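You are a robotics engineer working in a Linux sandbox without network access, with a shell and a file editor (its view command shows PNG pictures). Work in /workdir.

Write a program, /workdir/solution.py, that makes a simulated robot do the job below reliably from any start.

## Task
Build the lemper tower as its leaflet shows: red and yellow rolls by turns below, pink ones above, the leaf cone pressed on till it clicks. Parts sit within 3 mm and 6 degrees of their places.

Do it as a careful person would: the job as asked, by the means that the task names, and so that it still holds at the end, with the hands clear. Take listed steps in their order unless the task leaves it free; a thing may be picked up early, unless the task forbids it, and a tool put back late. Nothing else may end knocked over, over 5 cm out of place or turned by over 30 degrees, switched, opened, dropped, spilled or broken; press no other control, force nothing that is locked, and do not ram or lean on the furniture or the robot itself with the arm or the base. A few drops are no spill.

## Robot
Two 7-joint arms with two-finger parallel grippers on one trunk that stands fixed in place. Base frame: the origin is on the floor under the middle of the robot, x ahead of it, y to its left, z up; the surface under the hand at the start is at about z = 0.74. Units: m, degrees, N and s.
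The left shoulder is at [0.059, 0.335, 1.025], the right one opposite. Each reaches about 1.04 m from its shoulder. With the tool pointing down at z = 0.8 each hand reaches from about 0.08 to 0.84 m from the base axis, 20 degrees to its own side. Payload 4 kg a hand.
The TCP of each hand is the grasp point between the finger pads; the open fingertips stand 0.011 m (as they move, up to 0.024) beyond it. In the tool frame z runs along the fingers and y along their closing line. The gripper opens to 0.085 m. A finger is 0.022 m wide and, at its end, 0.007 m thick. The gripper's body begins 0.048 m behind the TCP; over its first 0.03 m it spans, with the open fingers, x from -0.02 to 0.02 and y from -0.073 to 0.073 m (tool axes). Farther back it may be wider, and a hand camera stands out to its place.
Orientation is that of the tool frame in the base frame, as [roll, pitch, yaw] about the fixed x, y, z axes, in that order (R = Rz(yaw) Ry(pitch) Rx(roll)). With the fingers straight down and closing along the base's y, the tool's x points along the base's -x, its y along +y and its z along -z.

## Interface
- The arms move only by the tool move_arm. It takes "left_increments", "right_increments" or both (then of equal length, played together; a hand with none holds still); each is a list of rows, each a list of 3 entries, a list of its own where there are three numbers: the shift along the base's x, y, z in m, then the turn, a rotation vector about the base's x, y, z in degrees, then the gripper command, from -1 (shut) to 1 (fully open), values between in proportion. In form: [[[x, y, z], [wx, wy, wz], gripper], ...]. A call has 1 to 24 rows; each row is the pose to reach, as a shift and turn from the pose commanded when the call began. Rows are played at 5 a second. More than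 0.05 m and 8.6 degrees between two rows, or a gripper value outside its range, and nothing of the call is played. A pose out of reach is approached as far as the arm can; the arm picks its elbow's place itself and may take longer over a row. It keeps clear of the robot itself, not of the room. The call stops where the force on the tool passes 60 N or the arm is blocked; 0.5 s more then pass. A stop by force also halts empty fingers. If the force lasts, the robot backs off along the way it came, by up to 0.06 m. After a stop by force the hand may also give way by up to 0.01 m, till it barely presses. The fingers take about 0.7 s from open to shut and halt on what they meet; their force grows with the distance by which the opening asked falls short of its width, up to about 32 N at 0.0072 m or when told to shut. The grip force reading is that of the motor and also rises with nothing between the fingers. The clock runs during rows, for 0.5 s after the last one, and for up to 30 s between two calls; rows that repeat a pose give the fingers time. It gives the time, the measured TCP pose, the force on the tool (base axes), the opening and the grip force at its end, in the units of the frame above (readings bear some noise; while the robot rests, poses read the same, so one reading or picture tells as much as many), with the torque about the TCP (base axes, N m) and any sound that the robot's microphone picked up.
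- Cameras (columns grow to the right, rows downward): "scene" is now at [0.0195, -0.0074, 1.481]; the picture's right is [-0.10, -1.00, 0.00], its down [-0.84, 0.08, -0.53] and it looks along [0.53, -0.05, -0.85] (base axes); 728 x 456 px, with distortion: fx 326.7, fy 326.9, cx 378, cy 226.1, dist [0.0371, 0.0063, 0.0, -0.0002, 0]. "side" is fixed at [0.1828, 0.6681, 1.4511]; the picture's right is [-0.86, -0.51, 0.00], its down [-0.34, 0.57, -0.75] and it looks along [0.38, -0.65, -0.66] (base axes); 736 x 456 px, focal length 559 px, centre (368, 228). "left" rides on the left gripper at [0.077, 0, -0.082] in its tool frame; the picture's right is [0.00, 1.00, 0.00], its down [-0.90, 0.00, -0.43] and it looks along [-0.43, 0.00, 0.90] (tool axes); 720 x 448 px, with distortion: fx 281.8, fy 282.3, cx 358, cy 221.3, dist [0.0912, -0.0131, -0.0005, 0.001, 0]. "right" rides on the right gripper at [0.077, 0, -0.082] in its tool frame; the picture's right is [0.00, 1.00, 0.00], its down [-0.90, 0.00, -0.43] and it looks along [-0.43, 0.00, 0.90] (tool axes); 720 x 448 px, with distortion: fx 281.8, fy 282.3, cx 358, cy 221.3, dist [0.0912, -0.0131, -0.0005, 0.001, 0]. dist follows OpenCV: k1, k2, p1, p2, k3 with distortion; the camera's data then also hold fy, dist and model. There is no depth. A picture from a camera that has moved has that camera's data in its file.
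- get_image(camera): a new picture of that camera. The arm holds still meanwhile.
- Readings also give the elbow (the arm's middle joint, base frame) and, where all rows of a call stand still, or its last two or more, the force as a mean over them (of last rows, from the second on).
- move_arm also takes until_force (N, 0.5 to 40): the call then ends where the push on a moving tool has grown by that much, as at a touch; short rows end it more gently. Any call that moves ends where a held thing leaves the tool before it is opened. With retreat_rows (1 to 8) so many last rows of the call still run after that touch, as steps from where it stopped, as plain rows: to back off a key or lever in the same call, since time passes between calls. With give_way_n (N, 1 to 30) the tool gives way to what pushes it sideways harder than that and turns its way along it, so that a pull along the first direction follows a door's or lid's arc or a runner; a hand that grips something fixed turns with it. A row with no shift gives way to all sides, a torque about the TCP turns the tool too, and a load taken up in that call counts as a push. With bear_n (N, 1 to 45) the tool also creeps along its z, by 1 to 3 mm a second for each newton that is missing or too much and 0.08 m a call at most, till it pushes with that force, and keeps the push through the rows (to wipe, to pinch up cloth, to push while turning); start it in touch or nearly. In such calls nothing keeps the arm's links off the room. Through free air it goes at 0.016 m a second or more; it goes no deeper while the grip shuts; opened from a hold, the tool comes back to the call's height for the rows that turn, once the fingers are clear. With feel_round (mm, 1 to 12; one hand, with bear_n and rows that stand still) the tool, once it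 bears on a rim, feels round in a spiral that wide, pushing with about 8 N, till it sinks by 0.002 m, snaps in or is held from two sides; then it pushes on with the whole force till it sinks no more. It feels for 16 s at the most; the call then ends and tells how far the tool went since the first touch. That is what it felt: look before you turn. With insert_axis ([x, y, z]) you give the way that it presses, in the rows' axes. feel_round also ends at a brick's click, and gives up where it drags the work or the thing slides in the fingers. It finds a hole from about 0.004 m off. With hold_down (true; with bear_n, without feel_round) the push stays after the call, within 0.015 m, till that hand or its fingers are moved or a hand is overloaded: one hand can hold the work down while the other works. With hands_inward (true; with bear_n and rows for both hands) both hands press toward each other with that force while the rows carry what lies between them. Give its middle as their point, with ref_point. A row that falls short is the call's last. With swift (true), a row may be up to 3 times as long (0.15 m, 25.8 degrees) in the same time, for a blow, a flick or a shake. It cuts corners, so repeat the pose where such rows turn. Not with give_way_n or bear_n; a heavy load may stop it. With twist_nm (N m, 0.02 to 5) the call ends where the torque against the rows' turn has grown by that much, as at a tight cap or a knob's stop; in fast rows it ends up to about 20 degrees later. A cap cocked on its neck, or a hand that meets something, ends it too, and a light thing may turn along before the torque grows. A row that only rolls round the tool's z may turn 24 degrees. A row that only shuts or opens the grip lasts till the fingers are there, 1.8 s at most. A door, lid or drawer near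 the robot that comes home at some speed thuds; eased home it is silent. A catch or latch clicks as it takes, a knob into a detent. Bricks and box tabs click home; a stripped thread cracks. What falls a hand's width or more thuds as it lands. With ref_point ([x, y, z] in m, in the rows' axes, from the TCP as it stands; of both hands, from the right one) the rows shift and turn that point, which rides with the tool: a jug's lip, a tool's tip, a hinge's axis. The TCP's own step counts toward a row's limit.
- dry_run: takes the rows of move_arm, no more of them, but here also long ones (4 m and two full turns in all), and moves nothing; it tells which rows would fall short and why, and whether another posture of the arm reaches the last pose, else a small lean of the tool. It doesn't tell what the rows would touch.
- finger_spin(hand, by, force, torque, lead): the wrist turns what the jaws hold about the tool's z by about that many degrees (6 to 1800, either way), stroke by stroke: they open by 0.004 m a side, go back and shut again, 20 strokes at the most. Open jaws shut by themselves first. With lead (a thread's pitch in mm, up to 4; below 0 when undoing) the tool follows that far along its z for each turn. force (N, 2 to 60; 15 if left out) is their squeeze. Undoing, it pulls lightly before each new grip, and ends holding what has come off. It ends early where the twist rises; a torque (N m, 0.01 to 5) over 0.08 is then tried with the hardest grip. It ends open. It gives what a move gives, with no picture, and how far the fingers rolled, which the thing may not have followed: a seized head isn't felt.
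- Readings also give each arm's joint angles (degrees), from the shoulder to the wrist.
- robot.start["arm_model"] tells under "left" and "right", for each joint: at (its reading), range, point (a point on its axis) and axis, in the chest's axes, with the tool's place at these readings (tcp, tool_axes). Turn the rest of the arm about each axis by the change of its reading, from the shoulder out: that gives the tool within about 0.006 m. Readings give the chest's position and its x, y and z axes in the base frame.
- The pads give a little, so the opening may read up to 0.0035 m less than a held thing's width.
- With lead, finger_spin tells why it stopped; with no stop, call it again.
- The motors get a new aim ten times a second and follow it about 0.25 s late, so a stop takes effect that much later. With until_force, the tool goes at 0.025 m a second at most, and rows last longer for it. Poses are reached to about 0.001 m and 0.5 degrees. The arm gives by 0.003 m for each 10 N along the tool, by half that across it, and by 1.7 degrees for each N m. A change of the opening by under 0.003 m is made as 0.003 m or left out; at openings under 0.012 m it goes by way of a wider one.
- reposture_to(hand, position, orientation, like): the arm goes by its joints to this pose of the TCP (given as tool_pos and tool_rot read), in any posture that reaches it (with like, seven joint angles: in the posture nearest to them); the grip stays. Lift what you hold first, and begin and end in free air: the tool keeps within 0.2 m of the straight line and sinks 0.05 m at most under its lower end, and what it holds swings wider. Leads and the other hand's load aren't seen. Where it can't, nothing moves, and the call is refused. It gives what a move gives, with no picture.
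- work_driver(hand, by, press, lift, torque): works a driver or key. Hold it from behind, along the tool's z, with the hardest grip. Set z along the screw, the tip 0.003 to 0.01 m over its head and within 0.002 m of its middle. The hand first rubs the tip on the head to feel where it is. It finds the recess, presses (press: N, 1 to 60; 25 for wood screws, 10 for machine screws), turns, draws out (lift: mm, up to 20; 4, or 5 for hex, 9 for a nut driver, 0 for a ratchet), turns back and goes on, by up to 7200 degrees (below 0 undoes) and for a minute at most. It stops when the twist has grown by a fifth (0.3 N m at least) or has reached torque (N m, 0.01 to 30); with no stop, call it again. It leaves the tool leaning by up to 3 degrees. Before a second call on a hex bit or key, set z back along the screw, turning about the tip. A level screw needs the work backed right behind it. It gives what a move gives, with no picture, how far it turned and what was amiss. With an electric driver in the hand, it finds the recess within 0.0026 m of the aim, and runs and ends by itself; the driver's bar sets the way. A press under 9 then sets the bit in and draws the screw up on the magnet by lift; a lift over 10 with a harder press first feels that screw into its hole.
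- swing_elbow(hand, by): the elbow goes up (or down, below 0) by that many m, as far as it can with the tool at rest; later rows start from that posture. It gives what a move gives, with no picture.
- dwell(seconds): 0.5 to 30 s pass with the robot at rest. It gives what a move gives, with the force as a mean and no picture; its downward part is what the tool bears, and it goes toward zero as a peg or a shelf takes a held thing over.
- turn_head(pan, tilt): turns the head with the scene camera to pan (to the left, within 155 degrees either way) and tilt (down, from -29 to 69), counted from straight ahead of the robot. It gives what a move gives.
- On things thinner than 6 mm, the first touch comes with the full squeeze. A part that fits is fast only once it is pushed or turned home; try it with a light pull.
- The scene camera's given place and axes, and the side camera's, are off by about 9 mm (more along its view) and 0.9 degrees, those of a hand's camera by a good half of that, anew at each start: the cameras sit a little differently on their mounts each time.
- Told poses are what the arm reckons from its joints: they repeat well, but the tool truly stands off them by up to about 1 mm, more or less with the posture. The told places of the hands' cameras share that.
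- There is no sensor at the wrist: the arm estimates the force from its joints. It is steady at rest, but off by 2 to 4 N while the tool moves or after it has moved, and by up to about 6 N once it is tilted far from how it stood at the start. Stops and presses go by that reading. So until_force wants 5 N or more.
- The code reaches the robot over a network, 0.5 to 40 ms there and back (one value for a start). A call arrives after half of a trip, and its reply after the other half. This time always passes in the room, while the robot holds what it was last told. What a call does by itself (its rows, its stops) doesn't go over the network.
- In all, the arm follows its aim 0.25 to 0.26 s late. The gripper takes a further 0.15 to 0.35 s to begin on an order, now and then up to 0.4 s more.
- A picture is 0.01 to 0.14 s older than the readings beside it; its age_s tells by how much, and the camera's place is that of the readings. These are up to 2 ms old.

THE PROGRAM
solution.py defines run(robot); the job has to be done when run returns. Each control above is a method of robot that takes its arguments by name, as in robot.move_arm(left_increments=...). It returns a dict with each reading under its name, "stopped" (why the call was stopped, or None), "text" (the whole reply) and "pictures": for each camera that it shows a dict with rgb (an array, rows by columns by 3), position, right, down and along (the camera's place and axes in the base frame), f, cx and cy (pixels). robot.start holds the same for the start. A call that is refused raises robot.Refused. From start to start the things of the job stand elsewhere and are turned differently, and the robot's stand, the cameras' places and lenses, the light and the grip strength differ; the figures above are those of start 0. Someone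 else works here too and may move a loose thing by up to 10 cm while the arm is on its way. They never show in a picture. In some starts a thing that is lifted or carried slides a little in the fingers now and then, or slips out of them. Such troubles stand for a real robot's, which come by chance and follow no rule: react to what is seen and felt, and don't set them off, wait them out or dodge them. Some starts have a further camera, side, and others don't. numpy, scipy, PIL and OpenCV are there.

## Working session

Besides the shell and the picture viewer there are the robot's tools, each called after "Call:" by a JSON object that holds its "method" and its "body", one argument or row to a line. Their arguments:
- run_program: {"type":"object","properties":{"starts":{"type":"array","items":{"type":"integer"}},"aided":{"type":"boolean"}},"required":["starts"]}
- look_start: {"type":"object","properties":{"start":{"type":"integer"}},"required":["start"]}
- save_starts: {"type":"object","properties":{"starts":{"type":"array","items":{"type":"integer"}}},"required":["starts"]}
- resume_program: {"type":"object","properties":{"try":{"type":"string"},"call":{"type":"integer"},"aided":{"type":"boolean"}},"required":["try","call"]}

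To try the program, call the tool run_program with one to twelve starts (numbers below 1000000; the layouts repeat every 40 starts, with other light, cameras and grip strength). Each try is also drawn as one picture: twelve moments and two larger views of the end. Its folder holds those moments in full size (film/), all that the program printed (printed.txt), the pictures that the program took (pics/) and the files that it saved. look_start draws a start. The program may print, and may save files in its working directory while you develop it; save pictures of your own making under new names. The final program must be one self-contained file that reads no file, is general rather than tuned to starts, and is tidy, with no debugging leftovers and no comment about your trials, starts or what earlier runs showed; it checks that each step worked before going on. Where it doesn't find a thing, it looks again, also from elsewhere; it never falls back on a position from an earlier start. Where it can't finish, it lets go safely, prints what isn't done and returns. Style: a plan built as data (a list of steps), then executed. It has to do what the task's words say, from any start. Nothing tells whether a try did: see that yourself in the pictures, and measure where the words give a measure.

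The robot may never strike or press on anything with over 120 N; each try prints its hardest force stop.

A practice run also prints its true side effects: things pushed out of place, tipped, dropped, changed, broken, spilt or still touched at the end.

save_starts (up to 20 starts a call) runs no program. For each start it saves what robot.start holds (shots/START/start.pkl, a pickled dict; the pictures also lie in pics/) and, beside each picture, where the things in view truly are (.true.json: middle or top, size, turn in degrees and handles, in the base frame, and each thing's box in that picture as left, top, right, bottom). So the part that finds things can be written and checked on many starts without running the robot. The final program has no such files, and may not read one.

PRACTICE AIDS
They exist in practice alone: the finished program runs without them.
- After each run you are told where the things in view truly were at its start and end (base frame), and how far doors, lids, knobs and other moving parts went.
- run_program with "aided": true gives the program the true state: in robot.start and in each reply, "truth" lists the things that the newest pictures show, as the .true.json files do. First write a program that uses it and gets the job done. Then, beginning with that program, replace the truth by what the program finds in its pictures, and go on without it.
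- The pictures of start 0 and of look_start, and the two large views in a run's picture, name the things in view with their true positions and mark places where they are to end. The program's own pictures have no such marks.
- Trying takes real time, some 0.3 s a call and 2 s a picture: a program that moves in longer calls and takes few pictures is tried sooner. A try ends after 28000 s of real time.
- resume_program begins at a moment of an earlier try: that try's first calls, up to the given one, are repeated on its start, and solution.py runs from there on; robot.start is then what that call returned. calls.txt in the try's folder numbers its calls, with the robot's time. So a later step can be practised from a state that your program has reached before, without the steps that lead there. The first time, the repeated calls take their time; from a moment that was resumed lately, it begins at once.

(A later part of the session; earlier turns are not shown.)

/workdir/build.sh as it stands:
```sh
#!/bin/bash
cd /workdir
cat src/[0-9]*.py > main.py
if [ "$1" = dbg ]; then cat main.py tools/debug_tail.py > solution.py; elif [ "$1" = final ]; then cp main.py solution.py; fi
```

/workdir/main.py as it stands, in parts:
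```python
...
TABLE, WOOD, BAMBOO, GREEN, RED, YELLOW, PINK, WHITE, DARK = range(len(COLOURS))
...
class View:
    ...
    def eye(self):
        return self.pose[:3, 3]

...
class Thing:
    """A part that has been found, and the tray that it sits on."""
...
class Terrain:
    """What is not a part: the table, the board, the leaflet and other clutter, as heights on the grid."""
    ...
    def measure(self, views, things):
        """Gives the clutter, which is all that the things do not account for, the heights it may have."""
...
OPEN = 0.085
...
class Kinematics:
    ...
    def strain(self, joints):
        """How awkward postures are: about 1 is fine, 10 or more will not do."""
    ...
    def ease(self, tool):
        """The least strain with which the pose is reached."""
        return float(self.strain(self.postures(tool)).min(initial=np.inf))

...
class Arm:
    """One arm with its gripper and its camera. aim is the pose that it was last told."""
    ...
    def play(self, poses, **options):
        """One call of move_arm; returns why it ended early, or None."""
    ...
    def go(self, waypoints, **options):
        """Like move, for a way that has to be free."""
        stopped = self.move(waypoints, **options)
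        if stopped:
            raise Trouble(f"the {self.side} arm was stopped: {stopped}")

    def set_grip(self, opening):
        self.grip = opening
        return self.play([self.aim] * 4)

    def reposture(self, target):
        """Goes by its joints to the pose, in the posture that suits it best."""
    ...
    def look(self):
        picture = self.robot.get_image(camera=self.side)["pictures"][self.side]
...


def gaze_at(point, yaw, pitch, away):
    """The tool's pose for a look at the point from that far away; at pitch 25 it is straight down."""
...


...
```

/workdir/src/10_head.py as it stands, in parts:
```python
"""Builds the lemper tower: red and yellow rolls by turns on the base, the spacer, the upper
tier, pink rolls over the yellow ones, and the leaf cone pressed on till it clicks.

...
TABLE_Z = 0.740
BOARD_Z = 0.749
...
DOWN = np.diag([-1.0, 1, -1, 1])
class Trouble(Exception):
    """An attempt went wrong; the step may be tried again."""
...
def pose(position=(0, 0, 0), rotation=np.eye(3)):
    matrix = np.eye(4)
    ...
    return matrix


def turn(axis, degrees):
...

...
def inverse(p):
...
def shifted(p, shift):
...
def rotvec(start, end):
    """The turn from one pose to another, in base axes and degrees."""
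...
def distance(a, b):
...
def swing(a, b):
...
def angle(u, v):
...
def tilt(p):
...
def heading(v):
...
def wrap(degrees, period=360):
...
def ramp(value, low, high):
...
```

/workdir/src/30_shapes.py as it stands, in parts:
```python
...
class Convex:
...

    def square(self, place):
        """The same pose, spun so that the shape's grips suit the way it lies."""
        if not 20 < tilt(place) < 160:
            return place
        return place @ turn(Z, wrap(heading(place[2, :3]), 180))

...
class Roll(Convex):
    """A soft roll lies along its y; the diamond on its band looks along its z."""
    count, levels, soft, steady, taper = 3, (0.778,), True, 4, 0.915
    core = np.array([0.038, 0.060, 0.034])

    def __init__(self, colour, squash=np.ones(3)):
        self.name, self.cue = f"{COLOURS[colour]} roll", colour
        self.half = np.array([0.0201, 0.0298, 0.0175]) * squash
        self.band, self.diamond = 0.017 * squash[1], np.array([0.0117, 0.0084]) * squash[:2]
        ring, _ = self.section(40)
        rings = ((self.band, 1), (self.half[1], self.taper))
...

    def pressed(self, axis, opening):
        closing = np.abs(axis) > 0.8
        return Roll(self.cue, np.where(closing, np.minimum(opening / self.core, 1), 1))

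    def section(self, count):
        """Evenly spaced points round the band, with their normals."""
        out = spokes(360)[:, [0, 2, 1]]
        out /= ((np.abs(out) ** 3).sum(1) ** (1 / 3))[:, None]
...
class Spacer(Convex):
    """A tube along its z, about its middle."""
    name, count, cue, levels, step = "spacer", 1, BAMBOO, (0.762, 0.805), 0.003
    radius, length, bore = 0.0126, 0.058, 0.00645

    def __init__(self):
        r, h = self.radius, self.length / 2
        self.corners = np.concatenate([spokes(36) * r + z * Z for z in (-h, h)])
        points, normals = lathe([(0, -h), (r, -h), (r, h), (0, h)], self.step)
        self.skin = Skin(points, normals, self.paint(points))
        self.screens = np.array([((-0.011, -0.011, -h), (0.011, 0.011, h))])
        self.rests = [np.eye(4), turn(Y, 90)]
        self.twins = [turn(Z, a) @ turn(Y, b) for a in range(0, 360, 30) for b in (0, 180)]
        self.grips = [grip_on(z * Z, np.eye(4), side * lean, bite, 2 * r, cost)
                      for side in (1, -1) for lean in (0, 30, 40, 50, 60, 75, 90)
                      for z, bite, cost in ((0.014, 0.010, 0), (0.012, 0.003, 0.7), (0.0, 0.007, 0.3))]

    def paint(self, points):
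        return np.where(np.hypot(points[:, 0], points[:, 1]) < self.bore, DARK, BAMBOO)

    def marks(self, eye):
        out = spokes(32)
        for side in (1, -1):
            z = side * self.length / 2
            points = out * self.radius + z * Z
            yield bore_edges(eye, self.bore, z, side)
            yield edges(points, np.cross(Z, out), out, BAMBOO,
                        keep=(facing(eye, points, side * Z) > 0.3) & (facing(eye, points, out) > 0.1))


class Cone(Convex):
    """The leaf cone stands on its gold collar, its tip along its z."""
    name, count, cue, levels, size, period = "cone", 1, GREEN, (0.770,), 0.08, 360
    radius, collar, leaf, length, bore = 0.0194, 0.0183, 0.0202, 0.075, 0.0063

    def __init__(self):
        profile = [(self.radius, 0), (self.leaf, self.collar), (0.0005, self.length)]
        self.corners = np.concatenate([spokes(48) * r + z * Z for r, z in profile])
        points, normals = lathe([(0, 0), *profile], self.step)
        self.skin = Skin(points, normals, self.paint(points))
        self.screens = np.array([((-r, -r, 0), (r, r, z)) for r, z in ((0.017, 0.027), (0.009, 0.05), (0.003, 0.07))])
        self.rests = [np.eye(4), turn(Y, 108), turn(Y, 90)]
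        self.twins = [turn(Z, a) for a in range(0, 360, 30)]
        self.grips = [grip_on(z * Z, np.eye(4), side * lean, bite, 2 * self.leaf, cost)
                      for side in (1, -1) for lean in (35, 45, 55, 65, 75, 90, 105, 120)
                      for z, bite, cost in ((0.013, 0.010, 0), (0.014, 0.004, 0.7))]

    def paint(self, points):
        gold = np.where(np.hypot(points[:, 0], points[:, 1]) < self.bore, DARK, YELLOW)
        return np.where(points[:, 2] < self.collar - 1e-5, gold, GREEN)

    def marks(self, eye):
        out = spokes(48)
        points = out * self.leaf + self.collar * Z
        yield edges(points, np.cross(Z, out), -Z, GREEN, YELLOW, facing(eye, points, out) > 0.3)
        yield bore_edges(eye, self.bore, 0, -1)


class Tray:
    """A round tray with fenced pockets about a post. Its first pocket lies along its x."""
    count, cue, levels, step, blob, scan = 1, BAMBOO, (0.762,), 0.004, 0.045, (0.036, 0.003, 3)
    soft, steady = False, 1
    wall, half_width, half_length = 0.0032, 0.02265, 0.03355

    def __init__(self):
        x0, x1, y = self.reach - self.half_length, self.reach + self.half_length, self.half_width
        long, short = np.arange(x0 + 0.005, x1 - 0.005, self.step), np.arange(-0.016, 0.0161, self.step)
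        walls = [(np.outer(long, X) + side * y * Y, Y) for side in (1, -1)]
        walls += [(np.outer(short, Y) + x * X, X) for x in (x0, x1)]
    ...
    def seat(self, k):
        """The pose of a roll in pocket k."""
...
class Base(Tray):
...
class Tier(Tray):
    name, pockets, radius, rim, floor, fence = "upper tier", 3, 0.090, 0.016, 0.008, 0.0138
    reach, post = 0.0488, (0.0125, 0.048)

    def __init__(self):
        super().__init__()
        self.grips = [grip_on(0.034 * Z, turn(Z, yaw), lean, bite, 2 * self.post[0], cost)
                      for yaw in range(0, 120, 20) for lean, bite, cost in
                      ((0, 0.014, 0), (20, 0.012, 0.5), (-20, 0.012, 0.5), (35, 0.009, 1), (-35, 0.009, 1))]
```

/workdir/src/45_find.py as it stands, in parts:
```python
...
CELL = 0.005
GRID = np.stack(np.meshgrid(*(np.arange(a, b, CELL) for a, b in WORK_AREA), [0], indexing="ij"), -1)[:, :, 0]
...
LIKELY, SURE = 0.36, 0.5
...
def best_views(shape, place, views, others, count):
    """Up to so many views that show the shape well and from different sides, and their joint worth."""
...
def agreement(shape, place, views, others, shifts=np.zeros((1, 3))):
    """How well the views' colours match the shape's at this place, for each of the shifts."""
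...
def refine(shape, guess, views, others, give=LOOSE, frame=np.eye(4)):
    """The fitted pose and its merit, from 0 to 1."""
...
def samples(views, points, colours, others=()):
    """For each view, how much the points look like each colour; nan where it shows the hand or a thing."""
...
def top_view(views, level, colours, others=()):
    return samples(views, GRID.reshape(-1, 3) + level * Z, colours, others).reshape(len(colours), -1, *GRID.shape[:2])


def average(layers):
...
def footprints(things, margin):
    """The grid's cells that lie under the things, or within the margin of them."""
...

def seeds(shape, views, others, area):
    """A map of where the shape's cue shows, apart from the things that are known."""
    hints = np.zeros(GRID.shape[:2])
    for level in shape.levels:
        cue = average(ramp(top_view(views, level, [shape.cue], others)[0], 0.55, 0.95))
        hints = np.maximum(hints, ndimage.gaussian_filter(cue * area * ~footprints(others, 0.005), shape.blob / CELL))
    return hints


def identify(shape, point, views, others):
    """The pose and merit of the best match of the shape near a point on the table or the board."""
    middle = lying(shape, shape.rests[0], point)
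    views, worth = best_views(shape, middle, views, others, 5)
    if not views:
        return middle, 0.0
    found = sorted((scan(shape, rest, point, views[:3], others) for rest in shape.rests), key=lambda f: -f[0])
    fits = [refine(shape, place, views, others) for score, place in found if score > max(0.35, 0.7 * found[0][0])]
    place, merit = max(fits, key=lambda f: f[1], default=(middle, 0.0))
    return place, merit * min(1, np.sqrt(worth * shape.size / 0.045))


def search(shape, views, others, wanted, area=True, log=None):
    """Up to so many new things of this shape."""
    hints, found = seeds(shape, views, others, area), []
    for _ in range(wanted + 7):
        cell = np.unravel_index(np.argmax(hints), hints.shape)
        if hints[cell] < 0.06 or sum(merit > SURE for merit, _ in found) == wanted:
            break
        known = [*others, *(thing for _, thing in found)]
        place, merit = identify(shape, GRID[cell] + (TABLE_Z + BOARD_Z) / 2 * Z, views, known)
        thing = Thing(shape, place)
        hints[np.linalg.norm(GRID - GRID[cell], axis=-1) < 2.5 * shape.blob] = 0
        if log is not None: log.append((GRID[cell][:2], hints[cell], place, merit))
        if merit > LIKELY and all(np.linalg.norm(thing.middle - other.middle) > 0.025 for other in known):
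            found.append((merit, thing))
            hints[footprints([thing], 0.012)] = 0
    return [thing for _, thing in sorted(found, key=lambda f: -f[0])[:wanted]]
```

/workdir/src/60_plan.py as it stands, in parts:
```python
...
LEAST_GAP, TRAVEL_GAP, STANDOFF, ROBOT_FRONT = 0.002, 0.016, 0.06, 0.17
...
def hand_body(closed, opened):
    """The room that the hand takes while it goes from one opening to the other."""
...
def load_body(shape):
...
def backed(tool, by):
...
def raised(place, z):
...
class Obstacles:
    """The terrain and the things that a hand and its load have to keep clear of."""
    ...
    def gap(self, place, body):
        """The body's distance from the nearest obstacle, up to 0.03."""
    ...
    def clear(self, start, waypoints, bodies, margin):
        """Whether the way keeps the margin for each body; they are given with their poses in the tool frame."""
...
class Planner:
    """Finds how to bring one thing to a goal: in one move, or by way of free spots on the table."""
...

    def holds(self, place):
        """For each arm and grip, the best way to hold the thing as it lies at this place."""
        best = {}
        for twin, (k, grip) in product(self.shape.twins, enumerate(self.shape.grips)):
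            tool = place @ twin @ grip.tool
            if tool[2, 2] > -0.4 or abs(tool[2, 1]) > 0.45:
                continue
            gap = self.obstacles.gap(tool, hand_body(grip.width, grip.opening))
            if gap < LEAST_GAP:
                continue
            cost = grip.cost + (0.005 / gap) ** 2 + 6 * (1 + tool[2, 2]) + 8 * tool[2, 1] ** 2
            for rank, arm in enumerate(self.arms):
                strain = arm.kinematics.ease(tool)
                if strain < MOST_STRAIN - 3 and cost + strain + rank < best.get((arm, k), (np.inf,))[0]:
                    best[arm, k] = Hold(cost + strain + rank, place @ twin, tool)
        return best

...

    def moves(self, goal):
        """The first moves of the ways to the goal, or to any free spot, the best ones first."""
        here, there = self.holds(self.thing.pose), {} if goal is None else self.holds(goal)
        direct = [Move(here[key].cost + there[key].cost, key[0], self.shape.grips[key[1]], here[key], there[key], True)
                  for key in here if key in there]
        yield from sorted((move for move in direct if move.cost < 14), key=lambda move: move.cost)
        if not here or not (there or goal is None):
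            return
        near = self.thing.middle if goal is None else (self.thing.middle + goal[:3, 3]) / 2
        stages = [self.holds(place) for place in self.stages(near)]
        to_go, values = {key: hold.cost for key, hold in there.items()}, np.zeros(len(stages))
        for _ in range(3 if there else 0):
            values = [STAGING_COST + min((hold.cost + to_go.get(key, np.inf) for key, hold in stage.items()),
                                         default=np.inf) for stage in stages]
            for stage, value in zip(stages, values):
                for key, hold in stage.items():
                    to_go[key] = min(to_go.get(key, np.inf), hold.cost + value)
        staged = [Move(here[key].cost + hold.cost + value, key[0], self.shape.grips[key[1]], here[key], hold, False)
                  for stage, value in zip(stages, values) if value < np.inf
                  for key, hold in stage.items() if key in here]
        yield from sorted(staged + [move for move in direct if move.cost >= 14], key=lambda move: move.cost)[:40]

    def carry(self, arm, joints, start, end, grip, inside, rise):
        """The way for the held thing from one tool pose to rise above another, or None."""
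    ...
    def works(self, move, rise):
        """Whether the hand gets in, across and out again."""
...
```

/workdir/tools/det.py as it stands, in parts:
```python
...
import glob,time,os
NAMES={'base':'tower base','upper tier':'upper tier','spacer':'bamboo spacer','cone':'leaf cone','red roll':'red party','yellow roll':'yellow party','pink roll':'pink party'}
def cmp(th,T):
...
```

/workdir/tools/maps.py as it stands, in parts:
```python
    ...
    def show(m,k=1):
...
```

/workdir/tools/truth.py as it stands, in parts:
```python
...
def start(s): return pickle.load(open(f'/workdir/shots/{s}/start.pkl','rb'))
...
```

```bash
cd /workdir && python3 - <<'EOF'
s=open('src/45_find.py').read()
s=s.replace('''    return samples(views, GRID.reshape(-1, 3) + level * Z, colours, others).reshape(len(colours), -1, *GRID.shape[:2])''',
'''    points = (GRID + np.multiply.outer(level, Z)).reshape(-1, 3)
    return samples(views, points, colours, others).reshape(len(colours), -1, *GRID.shape[:2])''')
a=s.index('def seeds('); b=s.index('def identify')
s=s[:a]+'''def seeds(shape, views, others, floor):
    """A map of where the shape's cue shows over the floor, apart from the things that are known."""
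    others = [thing for thing in others if shape.cue == BAMBOO or not isinstance(thing.shape, Tray)]
    hints, area = np.zeros(floor.shape), np.isfinite(floor) & ~footprints(others, 0.005)
    for level in shape.levels:
        cue = average(ramp(top_view(views, np.nan_to_num(floor) + level, [shape.cue], others)[0], 0.55, 0.95))
        hints = np.maximum(hints, ndimage.gaussian_filter(cue * area, shape.blob / CELL) * area)
    return hints


'''+s[b:]
s=s.replace("def search(shape, views, others, wanted, area=True, log=None):","def search(shape, views, others, wanted, floor):").replace("seeds(shape, views, others, area), []","seeds(shape, views, others, floor), []")
s=s.replace("GRID[cell] + (TABLE_Z + BOARD_Z) / 2 * Z","GRID[cell] + floor[cell] * Z").replace("        if log is not None: log.append((GRID[cell][:2], hints[cell], place, merit))\n","")
s=s.replace('''    """Up to so many new things of this shape."""''','''    """Up to so many new things of this shape; floor tells the height at which each cell may bear one."""''')
s=s.replace("near a point on the table or the board","near a point that it may lie on")
open('src/45_find.py','w').write(s)
s=open('src/30_shapes.py').read()
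s=s.replace("(0.778,)","(0.030,)").replace("(0.762, 0.805)","(0.018, 0.057)").replace("(0.770,)","(0.024,)").replace("(0.762,)","(0.013,)")
s=s.replace('''    def square(self, place):
        """The same pose''','''    def pressed(self, axis, opening):
        """The shape that it has between jaws that close along this axis."""
        return self

    def square(self, place):
        """The same pose''')
s=s.replace('''    def square(self, place):
        return place

    def visible''','''    def pressed(self, axis, opening):
        return self

    def square(self, place):
        return place

    def visible''')
open('src/30_shapes.py','w').write(s)
s=open('src/60_plan.py').read()
s=s.replace('''    def holds(self, place):
        """For each arm and grip, the best way to hold the thing as it lies at this place."""
        best = {}
        for twin, (k, grip) in product(self.shape.twins, enumerate(self.shape.grips)):''','''    def holds(self, place, grips=None):
        """For each arm and grip, the best way to hold the thing as it lies at this place."""
        best = {}
        for twin, (k, grip) in product(self.shape.twins, enumerate(grips or self.shape.grips)):''')
open('src/60_plan.py','w').write(s)
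EOF
cat > src/70_job.py <<'EOF'
# ------------------------------------------------------------------- seeing and getting about

SURVEY = ((0.42, 0.02, -15), (0.38, 0.30, -15), (0.50, 0.50, -90), (0.62, 0.33, -180), (0.55, 0.30, -270))
SURVEY_Z = 1.05
HUB, PARKING = np.array([0.44, 0.36, 1.13]), np.array([0.36, 0.68, 1.10])
EVEN_FLOOR = np.full(GRID.shape[:2], BOARD_Z)


def upright_hand(arm, position, yaw):
    """A pose with the fingers down; position and yaw are given for the left arm and mirrored for the right."""
    return shifted(turn(Z, yaw * arm.outward) @ DOWN, np.multiply(position, (1, arm.outward, 1)))


class Workplace:
    """The arms, and what their cameras have shown of the table and the parts."""

    def __init__(self, robot):
        self.arms = [Arm(robot, "left"), Arm(robot, "right")]
        shapes = (Base(), Tier(), Roll(RED), Roll(YELLOW), Roll(PINK), Cone(), Spacer())
        self.shapes = {shape.name: shape for shape in shapes}
        self.things, self.terrain, self.last_seen, self.held = [], None, {}, None

    def named(self, name):
        return [thing for thing in self.things if thing.shape.name == name]

    def without(self, *things):
        return [thing for thing in self.things if thing not in things]

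    def riders(self, tray):
        """The things that sit on the tray, and those that sit on them."""
        return [rider for thing in self.things if thing.on is tray for rider in (thing, *self.riders(thing))]

    def forget(self, thing):
        for gone in (thing, *self.riders(thing)):
            self.last_seen[gone.shape.name] = gone.middle
            self.things = self.without(gone)

    def use(self, arm):
        """Makes this the working arm, with the other one out of its way."""
        self.arms.sort(key=lambda a: a is not arm)
        self.park(self.arms[1])

    def park(self, arm):
        parking = upright_hand(arm, PARKING, -150)
        if distance(arm.aim, parking) > 0.02:
            self.travel(arm, parking)

    def travel(self, arm, target):
        """Takes the empty hand to the pose; by way of another posture if the arm would be strained."""
        obstacles, kinematics = Obstacles(self.terrain, self.things), arm.kinematics
        hand = hand_body(min(arm.grip, arm.opening), max(arm.grip, arm.opening))
        route = obstacles.route(arm, arm.joints, arm.aim, target, hand)
        if route is None or kinematics.strain(route.joints) > kinematics.ease(target) + 2.5:
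            hubs = sorted((upright_hand(arm, HUB, yaw) for yaw in range(-270, -20, 60)), key=lambda h: swing(h, arm.aim))
            if arm.aim[2, 3] < 1.02 or arm.aim[0, 3] > 0.56:
                ways = (obstacles.route(arm, arm.joints, arm.aim, hub, hand) for hub in hubs)
                arm.go(next((way.waypoints for way in ways if way), [raised(backed(arm.aim, 0.04), 1.02)]))
            arm.reposture(hubs[2] if kinematics.ease(target) == np.inf else min(hubs, key=lambda h: swing(h, target)))
            route = obstacles.route(arm, arm.joints, arm.aim, target, hand)
        if route is None:
            raise Trouble(f"the {arm.side} hand has no way to {np.round(target[:3, 3], 2)}")
        arm.go(route.waypoints)

    def viewpoints(self, arm, point, away, pitches):
        """Poses round the point from which the hand's camera can look at it, in the order of their yaws."""
        obstacles, poses = Obstacles(self.terrain, self.things), []
        for k, yaw in enumerate(range(-300, 1, 30)):
            for pitch in np.roll(pitches, k):
                tool = gaze_at(point, yaw * arm.outward, pitch, away)
                if arm.kinematics.ease(tool) < 4 and obstacles.gap(tool, hand_body(OPEN, OPEN)) > 0.025:
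                    poses.append(tool)
                    break
        return poses

    def tour(self, arm, poses):
        """The views from those of the poses that the hand can get to."""
        self.use(arm)
        arm.grip, views = OPEN, []
        for target in sorted(poses, key=lambda p: 0) if swing(arm.aim, poses[0]) < swing(arm.aim, poses[-1]) else poses[::-1]:
            try:
                self.travel(arm, target)
                views.append(arm.look())
            except Trouble as trouble:
                print(f"a view is left out: {trouble}")
        return views

    def examine(self, point, away, count, arms=None):
        """Views of the point from so many sides, by the first arm that can take them."""
        choices = [(arm, self.viewpoints(arm, point, away, (0, 15, -12))) for arm in arms or self.arms]
        arm, poses = max(choices, key=lambda choice: min(len(choice[1]), 6))
        if not poses:
            return []
        picks = np.linspace(0, len(poses) - 1, 2 * count + 1)[1::2] if len(poses) > 2 * count else np.linspace(0, len(poses) - 1, count)
        return self.tour(arm, [poses[k] for k in np.unique(np.rint(picks).astype(int))])

    def sweep(self, arm):
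        return self.tour(arm, [upright_hand(arm, (x, y, SURVEY_Z), yaw) for x, y, yaw in SURVEY])

    def calibrate(self, arm, views):
        """Learns from the base's fences how the hand's camera sits on its mount; returns the views taken."""
        shape = self.shapes["base"]
        for view in views:
            for base in search(shape, [view], [], 1, EVEN_FLOOR):
                base.pose = pose((*base.pose[:2, 3], BOARD_Z)) @ turn(Z, wrap(heading(base.pose[:3, 0]), shape.period))
                self.things = [base]
                close = self.examine(base.pose[:3, 3] + shape.floor * Z, 0.29, 5, [arm])
                base.pose, share = fit([base], close, (0.02, 0.02, 0.001, 0.3, 0.3, 5),
                                       reaches=(14, 11, 8, 6, 4, 3, 2, 2, 1.5, 1.5), camera=arm.camera)
                if share > 0.6 and len(close) > 2:
                    arm.calibrated = True
                    return close
                arm.camera.mount = np.eye(4)
        raise Trouble(f"the {arm.side} hand's camera has not found the base")

    def survey(self):
        """Looks the whole table over with both hands."""
        views = []
        for arm in list(self.arms):
            views += self.sweep(arm)
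            if not arm.calibrated:
                self.terrain = Terrain(views)
                views += self.calibrate(arm, views[-len(SURVEY):])
        self.terrain = Terrain(views)
        self.review(views, list(self.shapes))
        self.terrain.measure(views, self.things)

    def floor(self):
        """The height at which a part may lie in each cell of the grid."""
        floor = np.where(self.terrain.area, self.terrain.support, np.nan)
        for tray in self.named("base") + self.named("upper tier"):
            floor[footprints([tray], 0)] = tray.pose[2, 3] + tray.shape.floor + 0.002
        return floor

    def review(self, views, names=()):
        """Forgets the loose things that the views show to be gone, and seeks them and the named shapes."""
        names = set(names)
        for thing in [t for t in self.without(self.held) if t.on is None and not self.riders(t)]:
            others = self.without(thing)
            shown, worth = best_views(thing.shape, thing.pose, views, others, 3)
            if worth > 0.6 and agreement(thing.shape, thing.pose, shown, others)[0] < 0.42:
                self.forget(thing)
                names.add(thing.shape.name)
        for name, shape in self.shapes.items():
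            wanted = shape.count - len(self.named(name))
            if name in names and wanted and views:
                self.things += search(shape, views, self.things, wanted, self.floor())

    def seek(self, name):
        """Looks for a missing part, first round the place where it was and then everywhere."""
        count = len(self.named(name))
        if name in self.last_seen:
            self.review(self.examine(np.r_[self.last_seen.pop(name)[:2], 0.78], 0.33, 3), [name])
        if len(self.named(name)) <= count:
            self.survey()

    def follow_tray(self, tray, views):
        """Brings the pose of a tray and of all that sits on it up to date; false if it is not there."""
        riders = self.riders(tray)
        group = [tray] + [thing for thing in riders if thing.on is tray and thing.shape.name != "spacer"]
        lean = 0.2 if tray.shape.name == "base" else 0.6
        place, share = fit(group, views, (0.004, 0.004, 0.001, lean, lean, 3), others=self.things)
        if share < 0.45:
            return False
        change = place @ inverse(tray.pose)
        for thing in (tray, *riders):
            thing.pose = change @ thing.pose
        return True


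# ---------------------------------------------------------------------------------- building

Step = namedtuple("Step", "part tray place rise")
ROLL_SQUEEZE, ENTRY = 0.0055, 0.012
MOST_OFFSET, MOST_TURN = 0.0026, 5.0


def make_plan():
    """The leaflet's steps. place is the part's pose on its tray, rise how far above that it starts down."""
    base, tier = Base(), Tier()
    pole, deck = base.post[1], base.floor + Spacer.length
    return [*(Step("red roll", "base", base.seat(k), 0.03) for k in (1, 3, 5)),
            *(Step("yellow roll", "base", base.seat(k), 0.03) for k in (0, 2, 4)),
            Step("spacer", "base", pose((base.floor + Spacer.length / 2) * Z), pole - base.floor + ENTRY),
            Step("upper tier", "base", pose(deck * Z), pole - deck + ENTRY),
            *(Step("pink roll", "upper tier", tier.seat(k), 0.03) for k in (0, 1, 2)),
            Step("cone", "upper tier", pose(tier.post[1] * Z), pole - deck - tier.post[1] + ENTRY)]


def misfit(shape, place, goal):
    """How far a thing is from its goal, as a share of what is allowed."""
    if len(shape.twins) >= 12:
        askew = min(angle(place[:3, 2], (goal @ twin)[:3, 2]) for twin in shape.twins[:2])
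    else:
        askew = min(swing(place, goal @ twin) for twin in shape.twins)
    return max(distance(place, goal) / MOST_OFFSET, askew / MOST_TURN)


class Builder(Workplace):
    """Carries out the steps of the plan."""

    def __init__(self, robot, plan):
        super().__init__(robot)
        self.plan, self.failed, self.clicked = plan, [], False

    def tray(self, step):
        return next(iter(self.named(step.tray)), None)

    def goal(self, step):
        return self.tray(step).pose @ step.place

    def done(self, step):
        return self.tray(step) is not None and any(
            thing.on is self.tray(step) and misfit(thing.shape, thing.pose, self.goal(step)) < 1
            for thing in self.named(step.part))

    def loose(self, name):
        return [thing for thing in self.named(name) if thing.on is None]

    def choose(self, things, step):
        """The best first move for one of the things toward the step's goal, or toward a free spot."""
        choices = []
        for patient in (False, True):
            for thing in things:
                planner = Planner(self.arms, self.terrain, thing, self.without(thing))
                for move in planner.moves(self.goal(step) if step else None, patient):
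                    tried = any(arm is move.arm and distance(tool, move.pick.tool) < 0.003 and swing(tool, move.pick.tool) < 5
                                for arm, tool in self.failed)
                    if not tried and planner.works(move, step.rise if move.final else 0.03):
                        choices.append((thing, move))
                        break
            if choices:
                return min(choices, key=lambda choice: choice[1].cost)
        return None

    def advance(self, step):
        """Does the next thing that brings the step nearer to being done."""
        if self.tray(step) is None:
            return self.seek(step.tray)
        if not self.loose(step.part):
            return self.seek(step.part)
        goal, shape = self.goal(step), self.shapes[step.part]
        strays = [thing for thing in self.without(*self.named("base")) if thing.on is None
                  and Obstacles(None, [thing]).gap(goal, load_body(shape)) < 0.001]
        choice = self.choose([t for t in strays if t.shape is shape] or ([] if strays else self.loose(step.part)), step)
        if choice is None:
            centres = [thing.middle for thing in self.loose(step.part)]
            neighbours = strays or [thing for thing in self.things if thing.on is None and thing.shape.name != "base"
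                                    and 0 < min(np.linalg.norm(thing.middle - c) for c in centres) < 0.07 + thing.shape.size]
            choice = self.choose(neighbours, None)
        if choice is None:
            self.failed = []
            for thing in self.loose(step.part):
                self.forget(thing)
            raise Trouble(f"there is no way to bring the {step.part} to its place")
        thing, move = choice
        if self.pick(thing, move):
            self.deliver(thing, move, step if move.final else None)

    def pick(self, thing, move):
        """Takes the thing; false if a last look shows that the move has to be planned anew."""
        arm, shape, planned = move.arm, thing.shape, thing.pose
        self.use(arm)
        arm.grip = move.grip.opening
        self.travel(arm, backed(move.pick.tool, STANDOFF))
        views = [arm.look()]
        thing.pose, merit = refine(shape, planned, views, self.without(thing), (0.006, 0.006, 0.002, 3, 3, 10))
        if merit < SURE:
            self.forget(thing)
            self.review(views)
            self.seek(shape.name)
            return False
        known = len(self.things), list(self.things)
        self.review(views)
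        target = thing.pose @ inverse(planned) @ move.pick.tool
        hand = hand_body(move.grip.width, move.grip.opening)
        if (known[1] != self.things or distance(target, move.pick.tool) > 0.008 or swing(target, move.pick.tool) > 12
                or Obstacles(self.terrain, self.without(thing)).gap(target, hand) < LEAST_GAP / 2):
            return False
        self.failed.append((arm, move.pick.tool))
        arm.go([backed(target, 0.035)])
        if not self.feel(arm, target, 5):
            raise Trouble(f"the fingers met something on their way to the {shape.name}")
        self.held = thing
        self.close(arm, move.grip, shape)
        self.failed.pop()
        return True

    def feel(self, arm, target, force):
        """Goes slowly to the pose; false if something stops the hand before it."""
        for _ in range(4):
            before = arm.tool
            if not arm.move([target], step=0.01, until_force=force):
                return True
            if "force" not in arm.reply["stopped"]:
                raise Trouble(f"the {arm.side} arm was stopped: {arm.reply['stopped']}")
            if distance(before, arm.tool) < 0.002 or distance(arm.tool, target) < 0.004:
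                break
        return distance(arm.tool, target) < 0.002

    def close(self, arm, grip, shape):
        """Grips a roll lightly, so that it keeps no dent, and anything else firmly."""
        arm.set_grip(grip.width - ROLL_SQUEEZE if shape.soft else 0.0)
        if abs(arm.opening - grip.width) > 0.008 or arm.squeeze < 1.0:
            raise Trouble(f"the fingers did not get hold of the {shape.name}")

    def in_hand(self, arm, thing, inside, view):
        """The held thing's pose in the tool frame, as the view shows it."""
        shape = thing.shape.pressed(inside[1, :3], arm.opening)
        guesses = [pose(x * X + z * Z) @ turn(Y, a) @ inside for x, z, a in
                   [(0, 0, 0), *product((-0.007, 0, 0.007), (0, 0.007), (-15, 0, 15))]]
        best = (None, 0.0)
        for guess in guesses:
            place, share = fit([Thing(shape, arm.tool @ guess)], [view], (0.005, 0.001, 0.004, 0.7, 8, 1.5),
                               arm.tool, reaches=(10, 7, 5, 3, 2, 1.5))
            best = max(best, (inverse(arm.tool) @ place, share), key=lambda b: b[1])
            if best[1] > 0.6:
                break
        if best[1] < 0.35:
            raise Trouble(f"the {shape.name} is not seen in the hand")
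        return best[0]

    def deliver(self, thing, move, step):
        """Takes the held thing to the step's place, or without a step to the move's free spot."""
        arm, grip, shape = move.arm, move.grip, thing.shape
        tray, rise = self.tray(step) if step else None, step.rise if step else 0.03
        on_tray = inverse(tray.pose) @ move.put.place if step else None
        inside, place = inverse(grip.tool), move.put.place
        for _ in range(4):
            route = Planner([arm], self.terrain, thing, self.without(thing)).carry(
                arm, arm.joints, arm.aim, place @ inverse(inside), grip, inside, rise)
            if route is None:
                raise Trouble(f"there is no way to carry the {shape.name} as it is held")
            arm.go(route.waypoints, step=0.03)
            view = arm.look()
            inside = self.in_hand(arm, thing, inside, view)
            thing.pose = arm.tool @ inside
            if step:
                if not self.follow_tray(tray, [view]):
                    self.forget(tray)
                    self.review([view], [tray.shape.name])
                    raise Trouble(f"the {step.tray} is not where it was")
                place = tray.pose @ on_tray
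            entry = shifted(place, rise * Z)
            if distance(thing.pose, entry) < 0.005 and swing(thing.pose, entry) < 6:
                break
        target = place @ inverse(inside)
        arm.go([shifted(target, rise * Z)])
        if step and not shape.soft:
            self.thread(arm, target, step)
        elif not self.feel(arm, shifted(target, (0.0005 if step else -0.002) * Z), 5) and distance(arm.tool, target) > 0.007:
            raise Trouble(f"the {shape.name} met something on its way down")
        thing.pose = arm.tool @ inside
        self.release(arm, grip)
        self.check(thing, step, [arm.look()])

    def thread(self, arm, target, step):
        """Slides the held part down the pole."""
        self.feel(arm, shifted(target, -0.002 * Z), 8)
        if arm.tool[2, 3] - target[2, 3] > step.rise - ENTRY - 0.004:
            arm.play([arm.aim] * 2, bear_n=8, feel_round=4, insert_axis=[0, 0, -1])
            self.feel(arm, shifted(arm.aim, (target[2, 3] - arm.aim[2, 3] - 0.002) * Z), 8)
        if step.part == "cone":
            arm.play([arm.aim] * 15, bear_n=30, insert_axis=[0, 0, -1])
            self.clicked = "click" in arm.reply["text"]
        elif arm.tool[2, 3] - target[2, 3] > 0.004:
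            raise Trouble(f"the {step.part} does not go down the pole")

    def release(self, arm, grip):
        arm.set_grip(grip.opening)
        self.held = None
        arm.go([backed(arm.aim, STANDOFF)], step=0.025)

    def check(self, thing, step, views):
        """Measures where a thing that was let go has come to rest; it sits on its tray if that is right."""
        for second_look in (False, True):
            if second_look:
                views = self.examine(thing.middle, 0.2, 2)
            if step:
                self.follow_tray(self.tray(step), views)
            place, merit = refine(thing.shape, thing.pose, views, self.without(thing), (0.004, 0.004, 0.002, 4, 4, 6))
            if merit > SURE and (not step or misfit(thing.shape, place, self.goal(step)) < (1 if second_look else 0.8)):
                thing.pose, thing.on = place, self.tray(step) if step else None
                return
        thing.pose = place
        if merit < SURE:
            self.forget(thing)
        raise Trouble(f"the {thing.shape.name} does not lie where it was put")

    def recover(self):
        """After trouble, leaves the hand empty and clear."""
        arm, thing = self.arms[0], self.held
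        raise SystemExit

    def build(self):
        self.survey()
        for step in self.plan:
            for _ in range(8):
                if self.done(step):
                    break
                try:
                    self.advance(step)
                except Trouble as trouble:
                    print(f"{step.part}: {trouble}")
                    self.recover()
        for arm in self.arms:
            self.park(arm)


def run(robot):
    Builder(robot, make_plan()).build()
EOF
python3 - <<'EOF'
s=open('src/60_plan.py').read()
s=s.replace('''    def moves(self, goal):
        """The first moves of the ways to the goal, or to any free spot, the best ones first."""''','''    def moves(self, goal, patient):
        """The first moves of the ways to the goal, or to any free spot, the best ones first.

        Unless patient, only the easy moves that lead straight to the goal.
        """''')
s=s.replace('''        yield from sorted((move for move in direct if move.cost < 14), key=lambda move: move.cost)
        if not here or not (there or goal is None):
            return
''','''        if not patient or not here or not (there or goal is None):
            return sorted((move for move in direct if move.cost < 10), key=lambda move: move.cost)
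''').replace("        yield from sorted(staged + [move for move in direct if move.cost >= 14], key=lambda move: move.cost)[:40]","        return sorted(staged + [move for move in direct if move.cost >= 10], key=lambda move: move.cost)[:60]")
open('src/60_plan.py','w').write(s)
EOF
cat > tools/debug_tail.py <<'EOF'


import pickle as _pk, time as _time, traceback as _tb, builtins as _bi, re as _re
_LOG, _REC, _ST = [], [], {'n': 0, 'pic': 0, 't': 0}
def _log(*a):
    _LOG.append('[%d p%d] ' % (_ST['n'], _ST['pic']) + ' '.join(str(x) for x in a))
def print(*a):
    _log('!!', *a); _bi.print('[%d]' % _ST['n'], *[str(x)[:170] for x in a])
def _p(p): return '(%.4f %.4f %.4f t%.1f h%.1f)' % (*p[:3, 3], tilt(p), heading(p[:3, 0]))
def _d(a, b): return 'd%s r%s' % (((b[:3, 3] - a[:3, 3]) * 1000).round(1), rotvec(a, b).round(1))
class _Rob:
    def __init__(self, r): self._r, self.start, self.Refused = r, r.start, r.Refused
    def __getattr__(self, name):
        def call(**kw):
            rep = getattr(self._r, name)(**kw); _ST['n'] += 1
            lite = dict(rep); lite['pictures'] = {k: {a: b for a, b in v.items() if a != 'rgb'} for k, v in rep.get('pictures', {}).items()}
            _REC.append((name, kw, lite))
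            if name == 'get_image': _ST['pic'] += 1
            if name == 'reposture_to': _log('reposture', kw['hand'])
            opts = {k: v for k, v in kw.items() if 'increments' not in k}
            if name == 'move_arm':
                side = 'left' if 'left_increments' in kw else 'right'; _ST['t'] = rep['t']
                extra = [l for l in rep['text'].split('\n') if not _re.match(r'(t:|left|right|chest|head)', l)]
                if opts or rep['stopped'] or extra:
                    _log(' move', opts, rep[side + '_tool_pos'], 'F', rep[side + '_force'], 'op', rep[side + '_opening'], rep[side + '_grip_force'], (rep['stopped'] or '')[:70], ' '.join(e for e in extra if not e.startswith('stopped'))[:250])
            return rep
        return call
def _wrap(cls, name, show):
    f = getattr(cls, name) if cls else globals()[name]
    def g(*a, **k):
        pre = show(a, k, None, True); r = f(*a, **k); s = show(a, k, (r, pre), False)
        if s: _log(name, s)
        return r
    setattr(cls, name, g) if cls else globals().__setitem__(name, g)
_DEPTH = [0]
_search0, _fit0 = search, fit
def search(shape, views, others, wanted, floor):
    _DEPTH[0] += 1; r = _search0(shape, views, others, wanted, floor); _DEPTH[0] -= 1
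    _log('search', shape.name, len(views), 'views ->', [_p(t.pose) for t in r]); return r
def fit(things, views, *a, **k):
    r = _fit0(things, views, *a, **k)
    if not _DEPTH[0]: _log('  fit', things[0].shape.name, len(things), 'v%d' % len(views), _d(things[0].pose, r[0]), 'share %.2f' % r[1], 'mount %s' % (k['camera'].mount[:3, 3] * 1000).round(1) if k.get('camera') else '')
    return r
_wrap(None, 'identify', lambda a, k, r, pre: None if pre else '%s %s %.2f' % (a[0].name, _p(r[0][0]), r[0][1]))
_wrap(None, 'refine', lambda a, k, r, pre: None if pre or _DEPTH[0] else '%s %.2f' % (_p(r[0][0]), r[0][1]))
_wrap(Workplace, 'forget', lambda a, k, r, pre: None if pre else a[1].shape.name + _p(a[1].pose))
_wrap(Builder, 'close', lambda a, k, r, pre: None if pre else 'op %.4f squeeze %.1f' % (a[1].opening, a[1].squeeze))
_wrap(Builder, 'check', lambda a, k, r, pre: None if pre or not a[2] else 'OK %s %s misfit %.2f' % (a[1].shape.name, _d(a[0].goal(a[2]), a[1].pose)[:-1].split(' r')[0], misfit(a[1].shape, a[1].pose, a[0].goal(a[2]))))
def _mv(m):
    f = lambda t: '(%.3f %.3f %.3f lean %.0f cam %.0f)' % (*t[:3, 3], 180 - tilt(t), heading(t[:3, 0]))
    return '%s cost %.1f w%.0f %s->%s %s' % (m.arm.side, m.cost, m.grip.width * 1000, f(m.pick.tool), f(m.put.tool), '' if m.final else 'STAGE tilt %.0f' % tilt(m.put.place))
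_wrap(Builder, 'choose', lambda a, k, r, pre: None if pre else ('== ' + r[0][0].shape.name + ' ' + _mv(r[0][1]) if r[0] else 'none'))
_run0 = run
def run(robot):
    t0 = _time.time()
    try:
        _run0(_Rob(robot))
    except BaseException:
        _log(_tb.format_exc()); _bi.print(_tb.format_exc()[-600:])
    finally:
        open('log.txt', 'w').write('\n'.join(_LOG) + '\n')
        _pk.dump(({k: v for k, v in robot.start.items() if k != 'pictures'}, _REC), open('rec.pkl', 'wb'))
        _bi.print('pics %d real %.0fs' % (_ST['pic'], _time.time() - t0))
EOF
./build.sh dbg; python3 -c "import solution"
```

```text
(no output)
```

Call:
{"method": "run_program", "body": {
  "starts": [2],
  "aided": true
}}

```text
start 2: the program ran to its end; ended at 353 s after 153 calls; force stops 0; side effects: lt tier is still touched; picture: runs/007_start2/film.png
truly, at the start (base frame, m): tower base middle [0.511, -0.064, 0.816], turned -89.0 degrees; bamboo spacer middle [0.4, -0.448, 0.778], turned -129.0 degrees; upper tier middle [0.516, -0.304, 0.773], turned -89.0 degrees; red party roll middle [0.44, 0.121, 0.766], turned -3.0 degrees; yellow party roll middle [0.385, 0.208, 0.766], turned -173.0 degrees; red party roll middle [0.537, 0.336, 0.766], turned -4.0 degrees; yellow party roll middle [0.615, 0.328, 0.766], turned 14.0 degrees; red party roll middle [0.608, 0.201, 0.766], turned -48.0 degrees; yellow party roll middle [0.507, 0.121, 0.766], turned -87.0 degrees; pink party roll middle [0.399, 0.344, 0.766], turned 121.0 degrees; pink party roll middle [0.505, 0.206, 0.766], turned -93.0 degrees; pink party roll middle [0.59, 0.123, 0.766], turned -87.0 degrees; leaf cone middle [0.63, -0.483, 0.762], turned -21.0 degrees; tower leaflet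 middle [0.817, 0.147, 0.873], turned -103.0 degrees; tower parts board middle [0.511, -0.064, 0.744], turned -89.0 degrees
truly, at the end (base frame, m): tower base middle [0.511, -0.064, 0.816], turned -89.0 degrees; bamboo spacer middle [0.511, -0.063, 0.79], turned -162.0 degrees; upper tier middle [0.51, -0.063, 0.919], turned 151.0 degrees; red party roll middle [0.55, -0.127, 0.778], turned 31.0 degrees; yellow party roll middle [0.476, -0.129, 0.778], turned 151.0 degrees; red party roll middle [0.547, 0.002, 0.778], turned 151.0 degrees; yellow party roll middle [0.472, 0.001, 0.778], turned -148.0 degrees; red party roll middle [0.436, -0.065, 0.778], turned 91.0 degrees; yellow party roll middle [0.585, -0.061, 0.778], turned -89.0 degrees; pink party roll middle [0.399, 0.344, 0.766], turned 121.0 degrees; pink party roll middle [0.505, 0.206, 0.766], turned -93.0 degrees; pink party roll middle [0.59, 0.123, 0.766], turned -87.0 degrees; leaf cone middle [0.628, -0.486, 0.762], turned -58.0 degrees; tower parts board middle [0.511, -0.064, 0.744], turned -89.0 degrees; tower leaflet middle [0.817, 0.147, 0.873], turned -103.0 degrees
[5] a view is left out: the left hand has no way to [0.38 0.3  1.05]
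[33] a view is left out: the right hand has no way to [ 0.38 -0.3   1.05]
[153] upper tier: the base is not where it was
y", line 1610, in deliver
    raise Trouble(f"the {step.tray} is not where it was")
<run_path>.Trouble: the base is not where it was

During handling of the above exception, another exception occurred:

Traceback (most recent call last):
  File "solution.py", line 1736, in run
    _run0(_Rob(robot))
    ~~~~~^^^^^^^^^^^^^
  File "solution.py", line 1679, in run
    Builder(robot, make_plan()).build()
    ~~~~~~~~~~~~~~~~~~~~~~~~~~~~~~~~~^^
  File "solution.py", line 1673, in build
    self.recover()
    ~~~~~~~~~~~~^^
  File "solution.py", line 1661, in recover
    raise SystemExit
SystemExit

pics 41 real 333s
```

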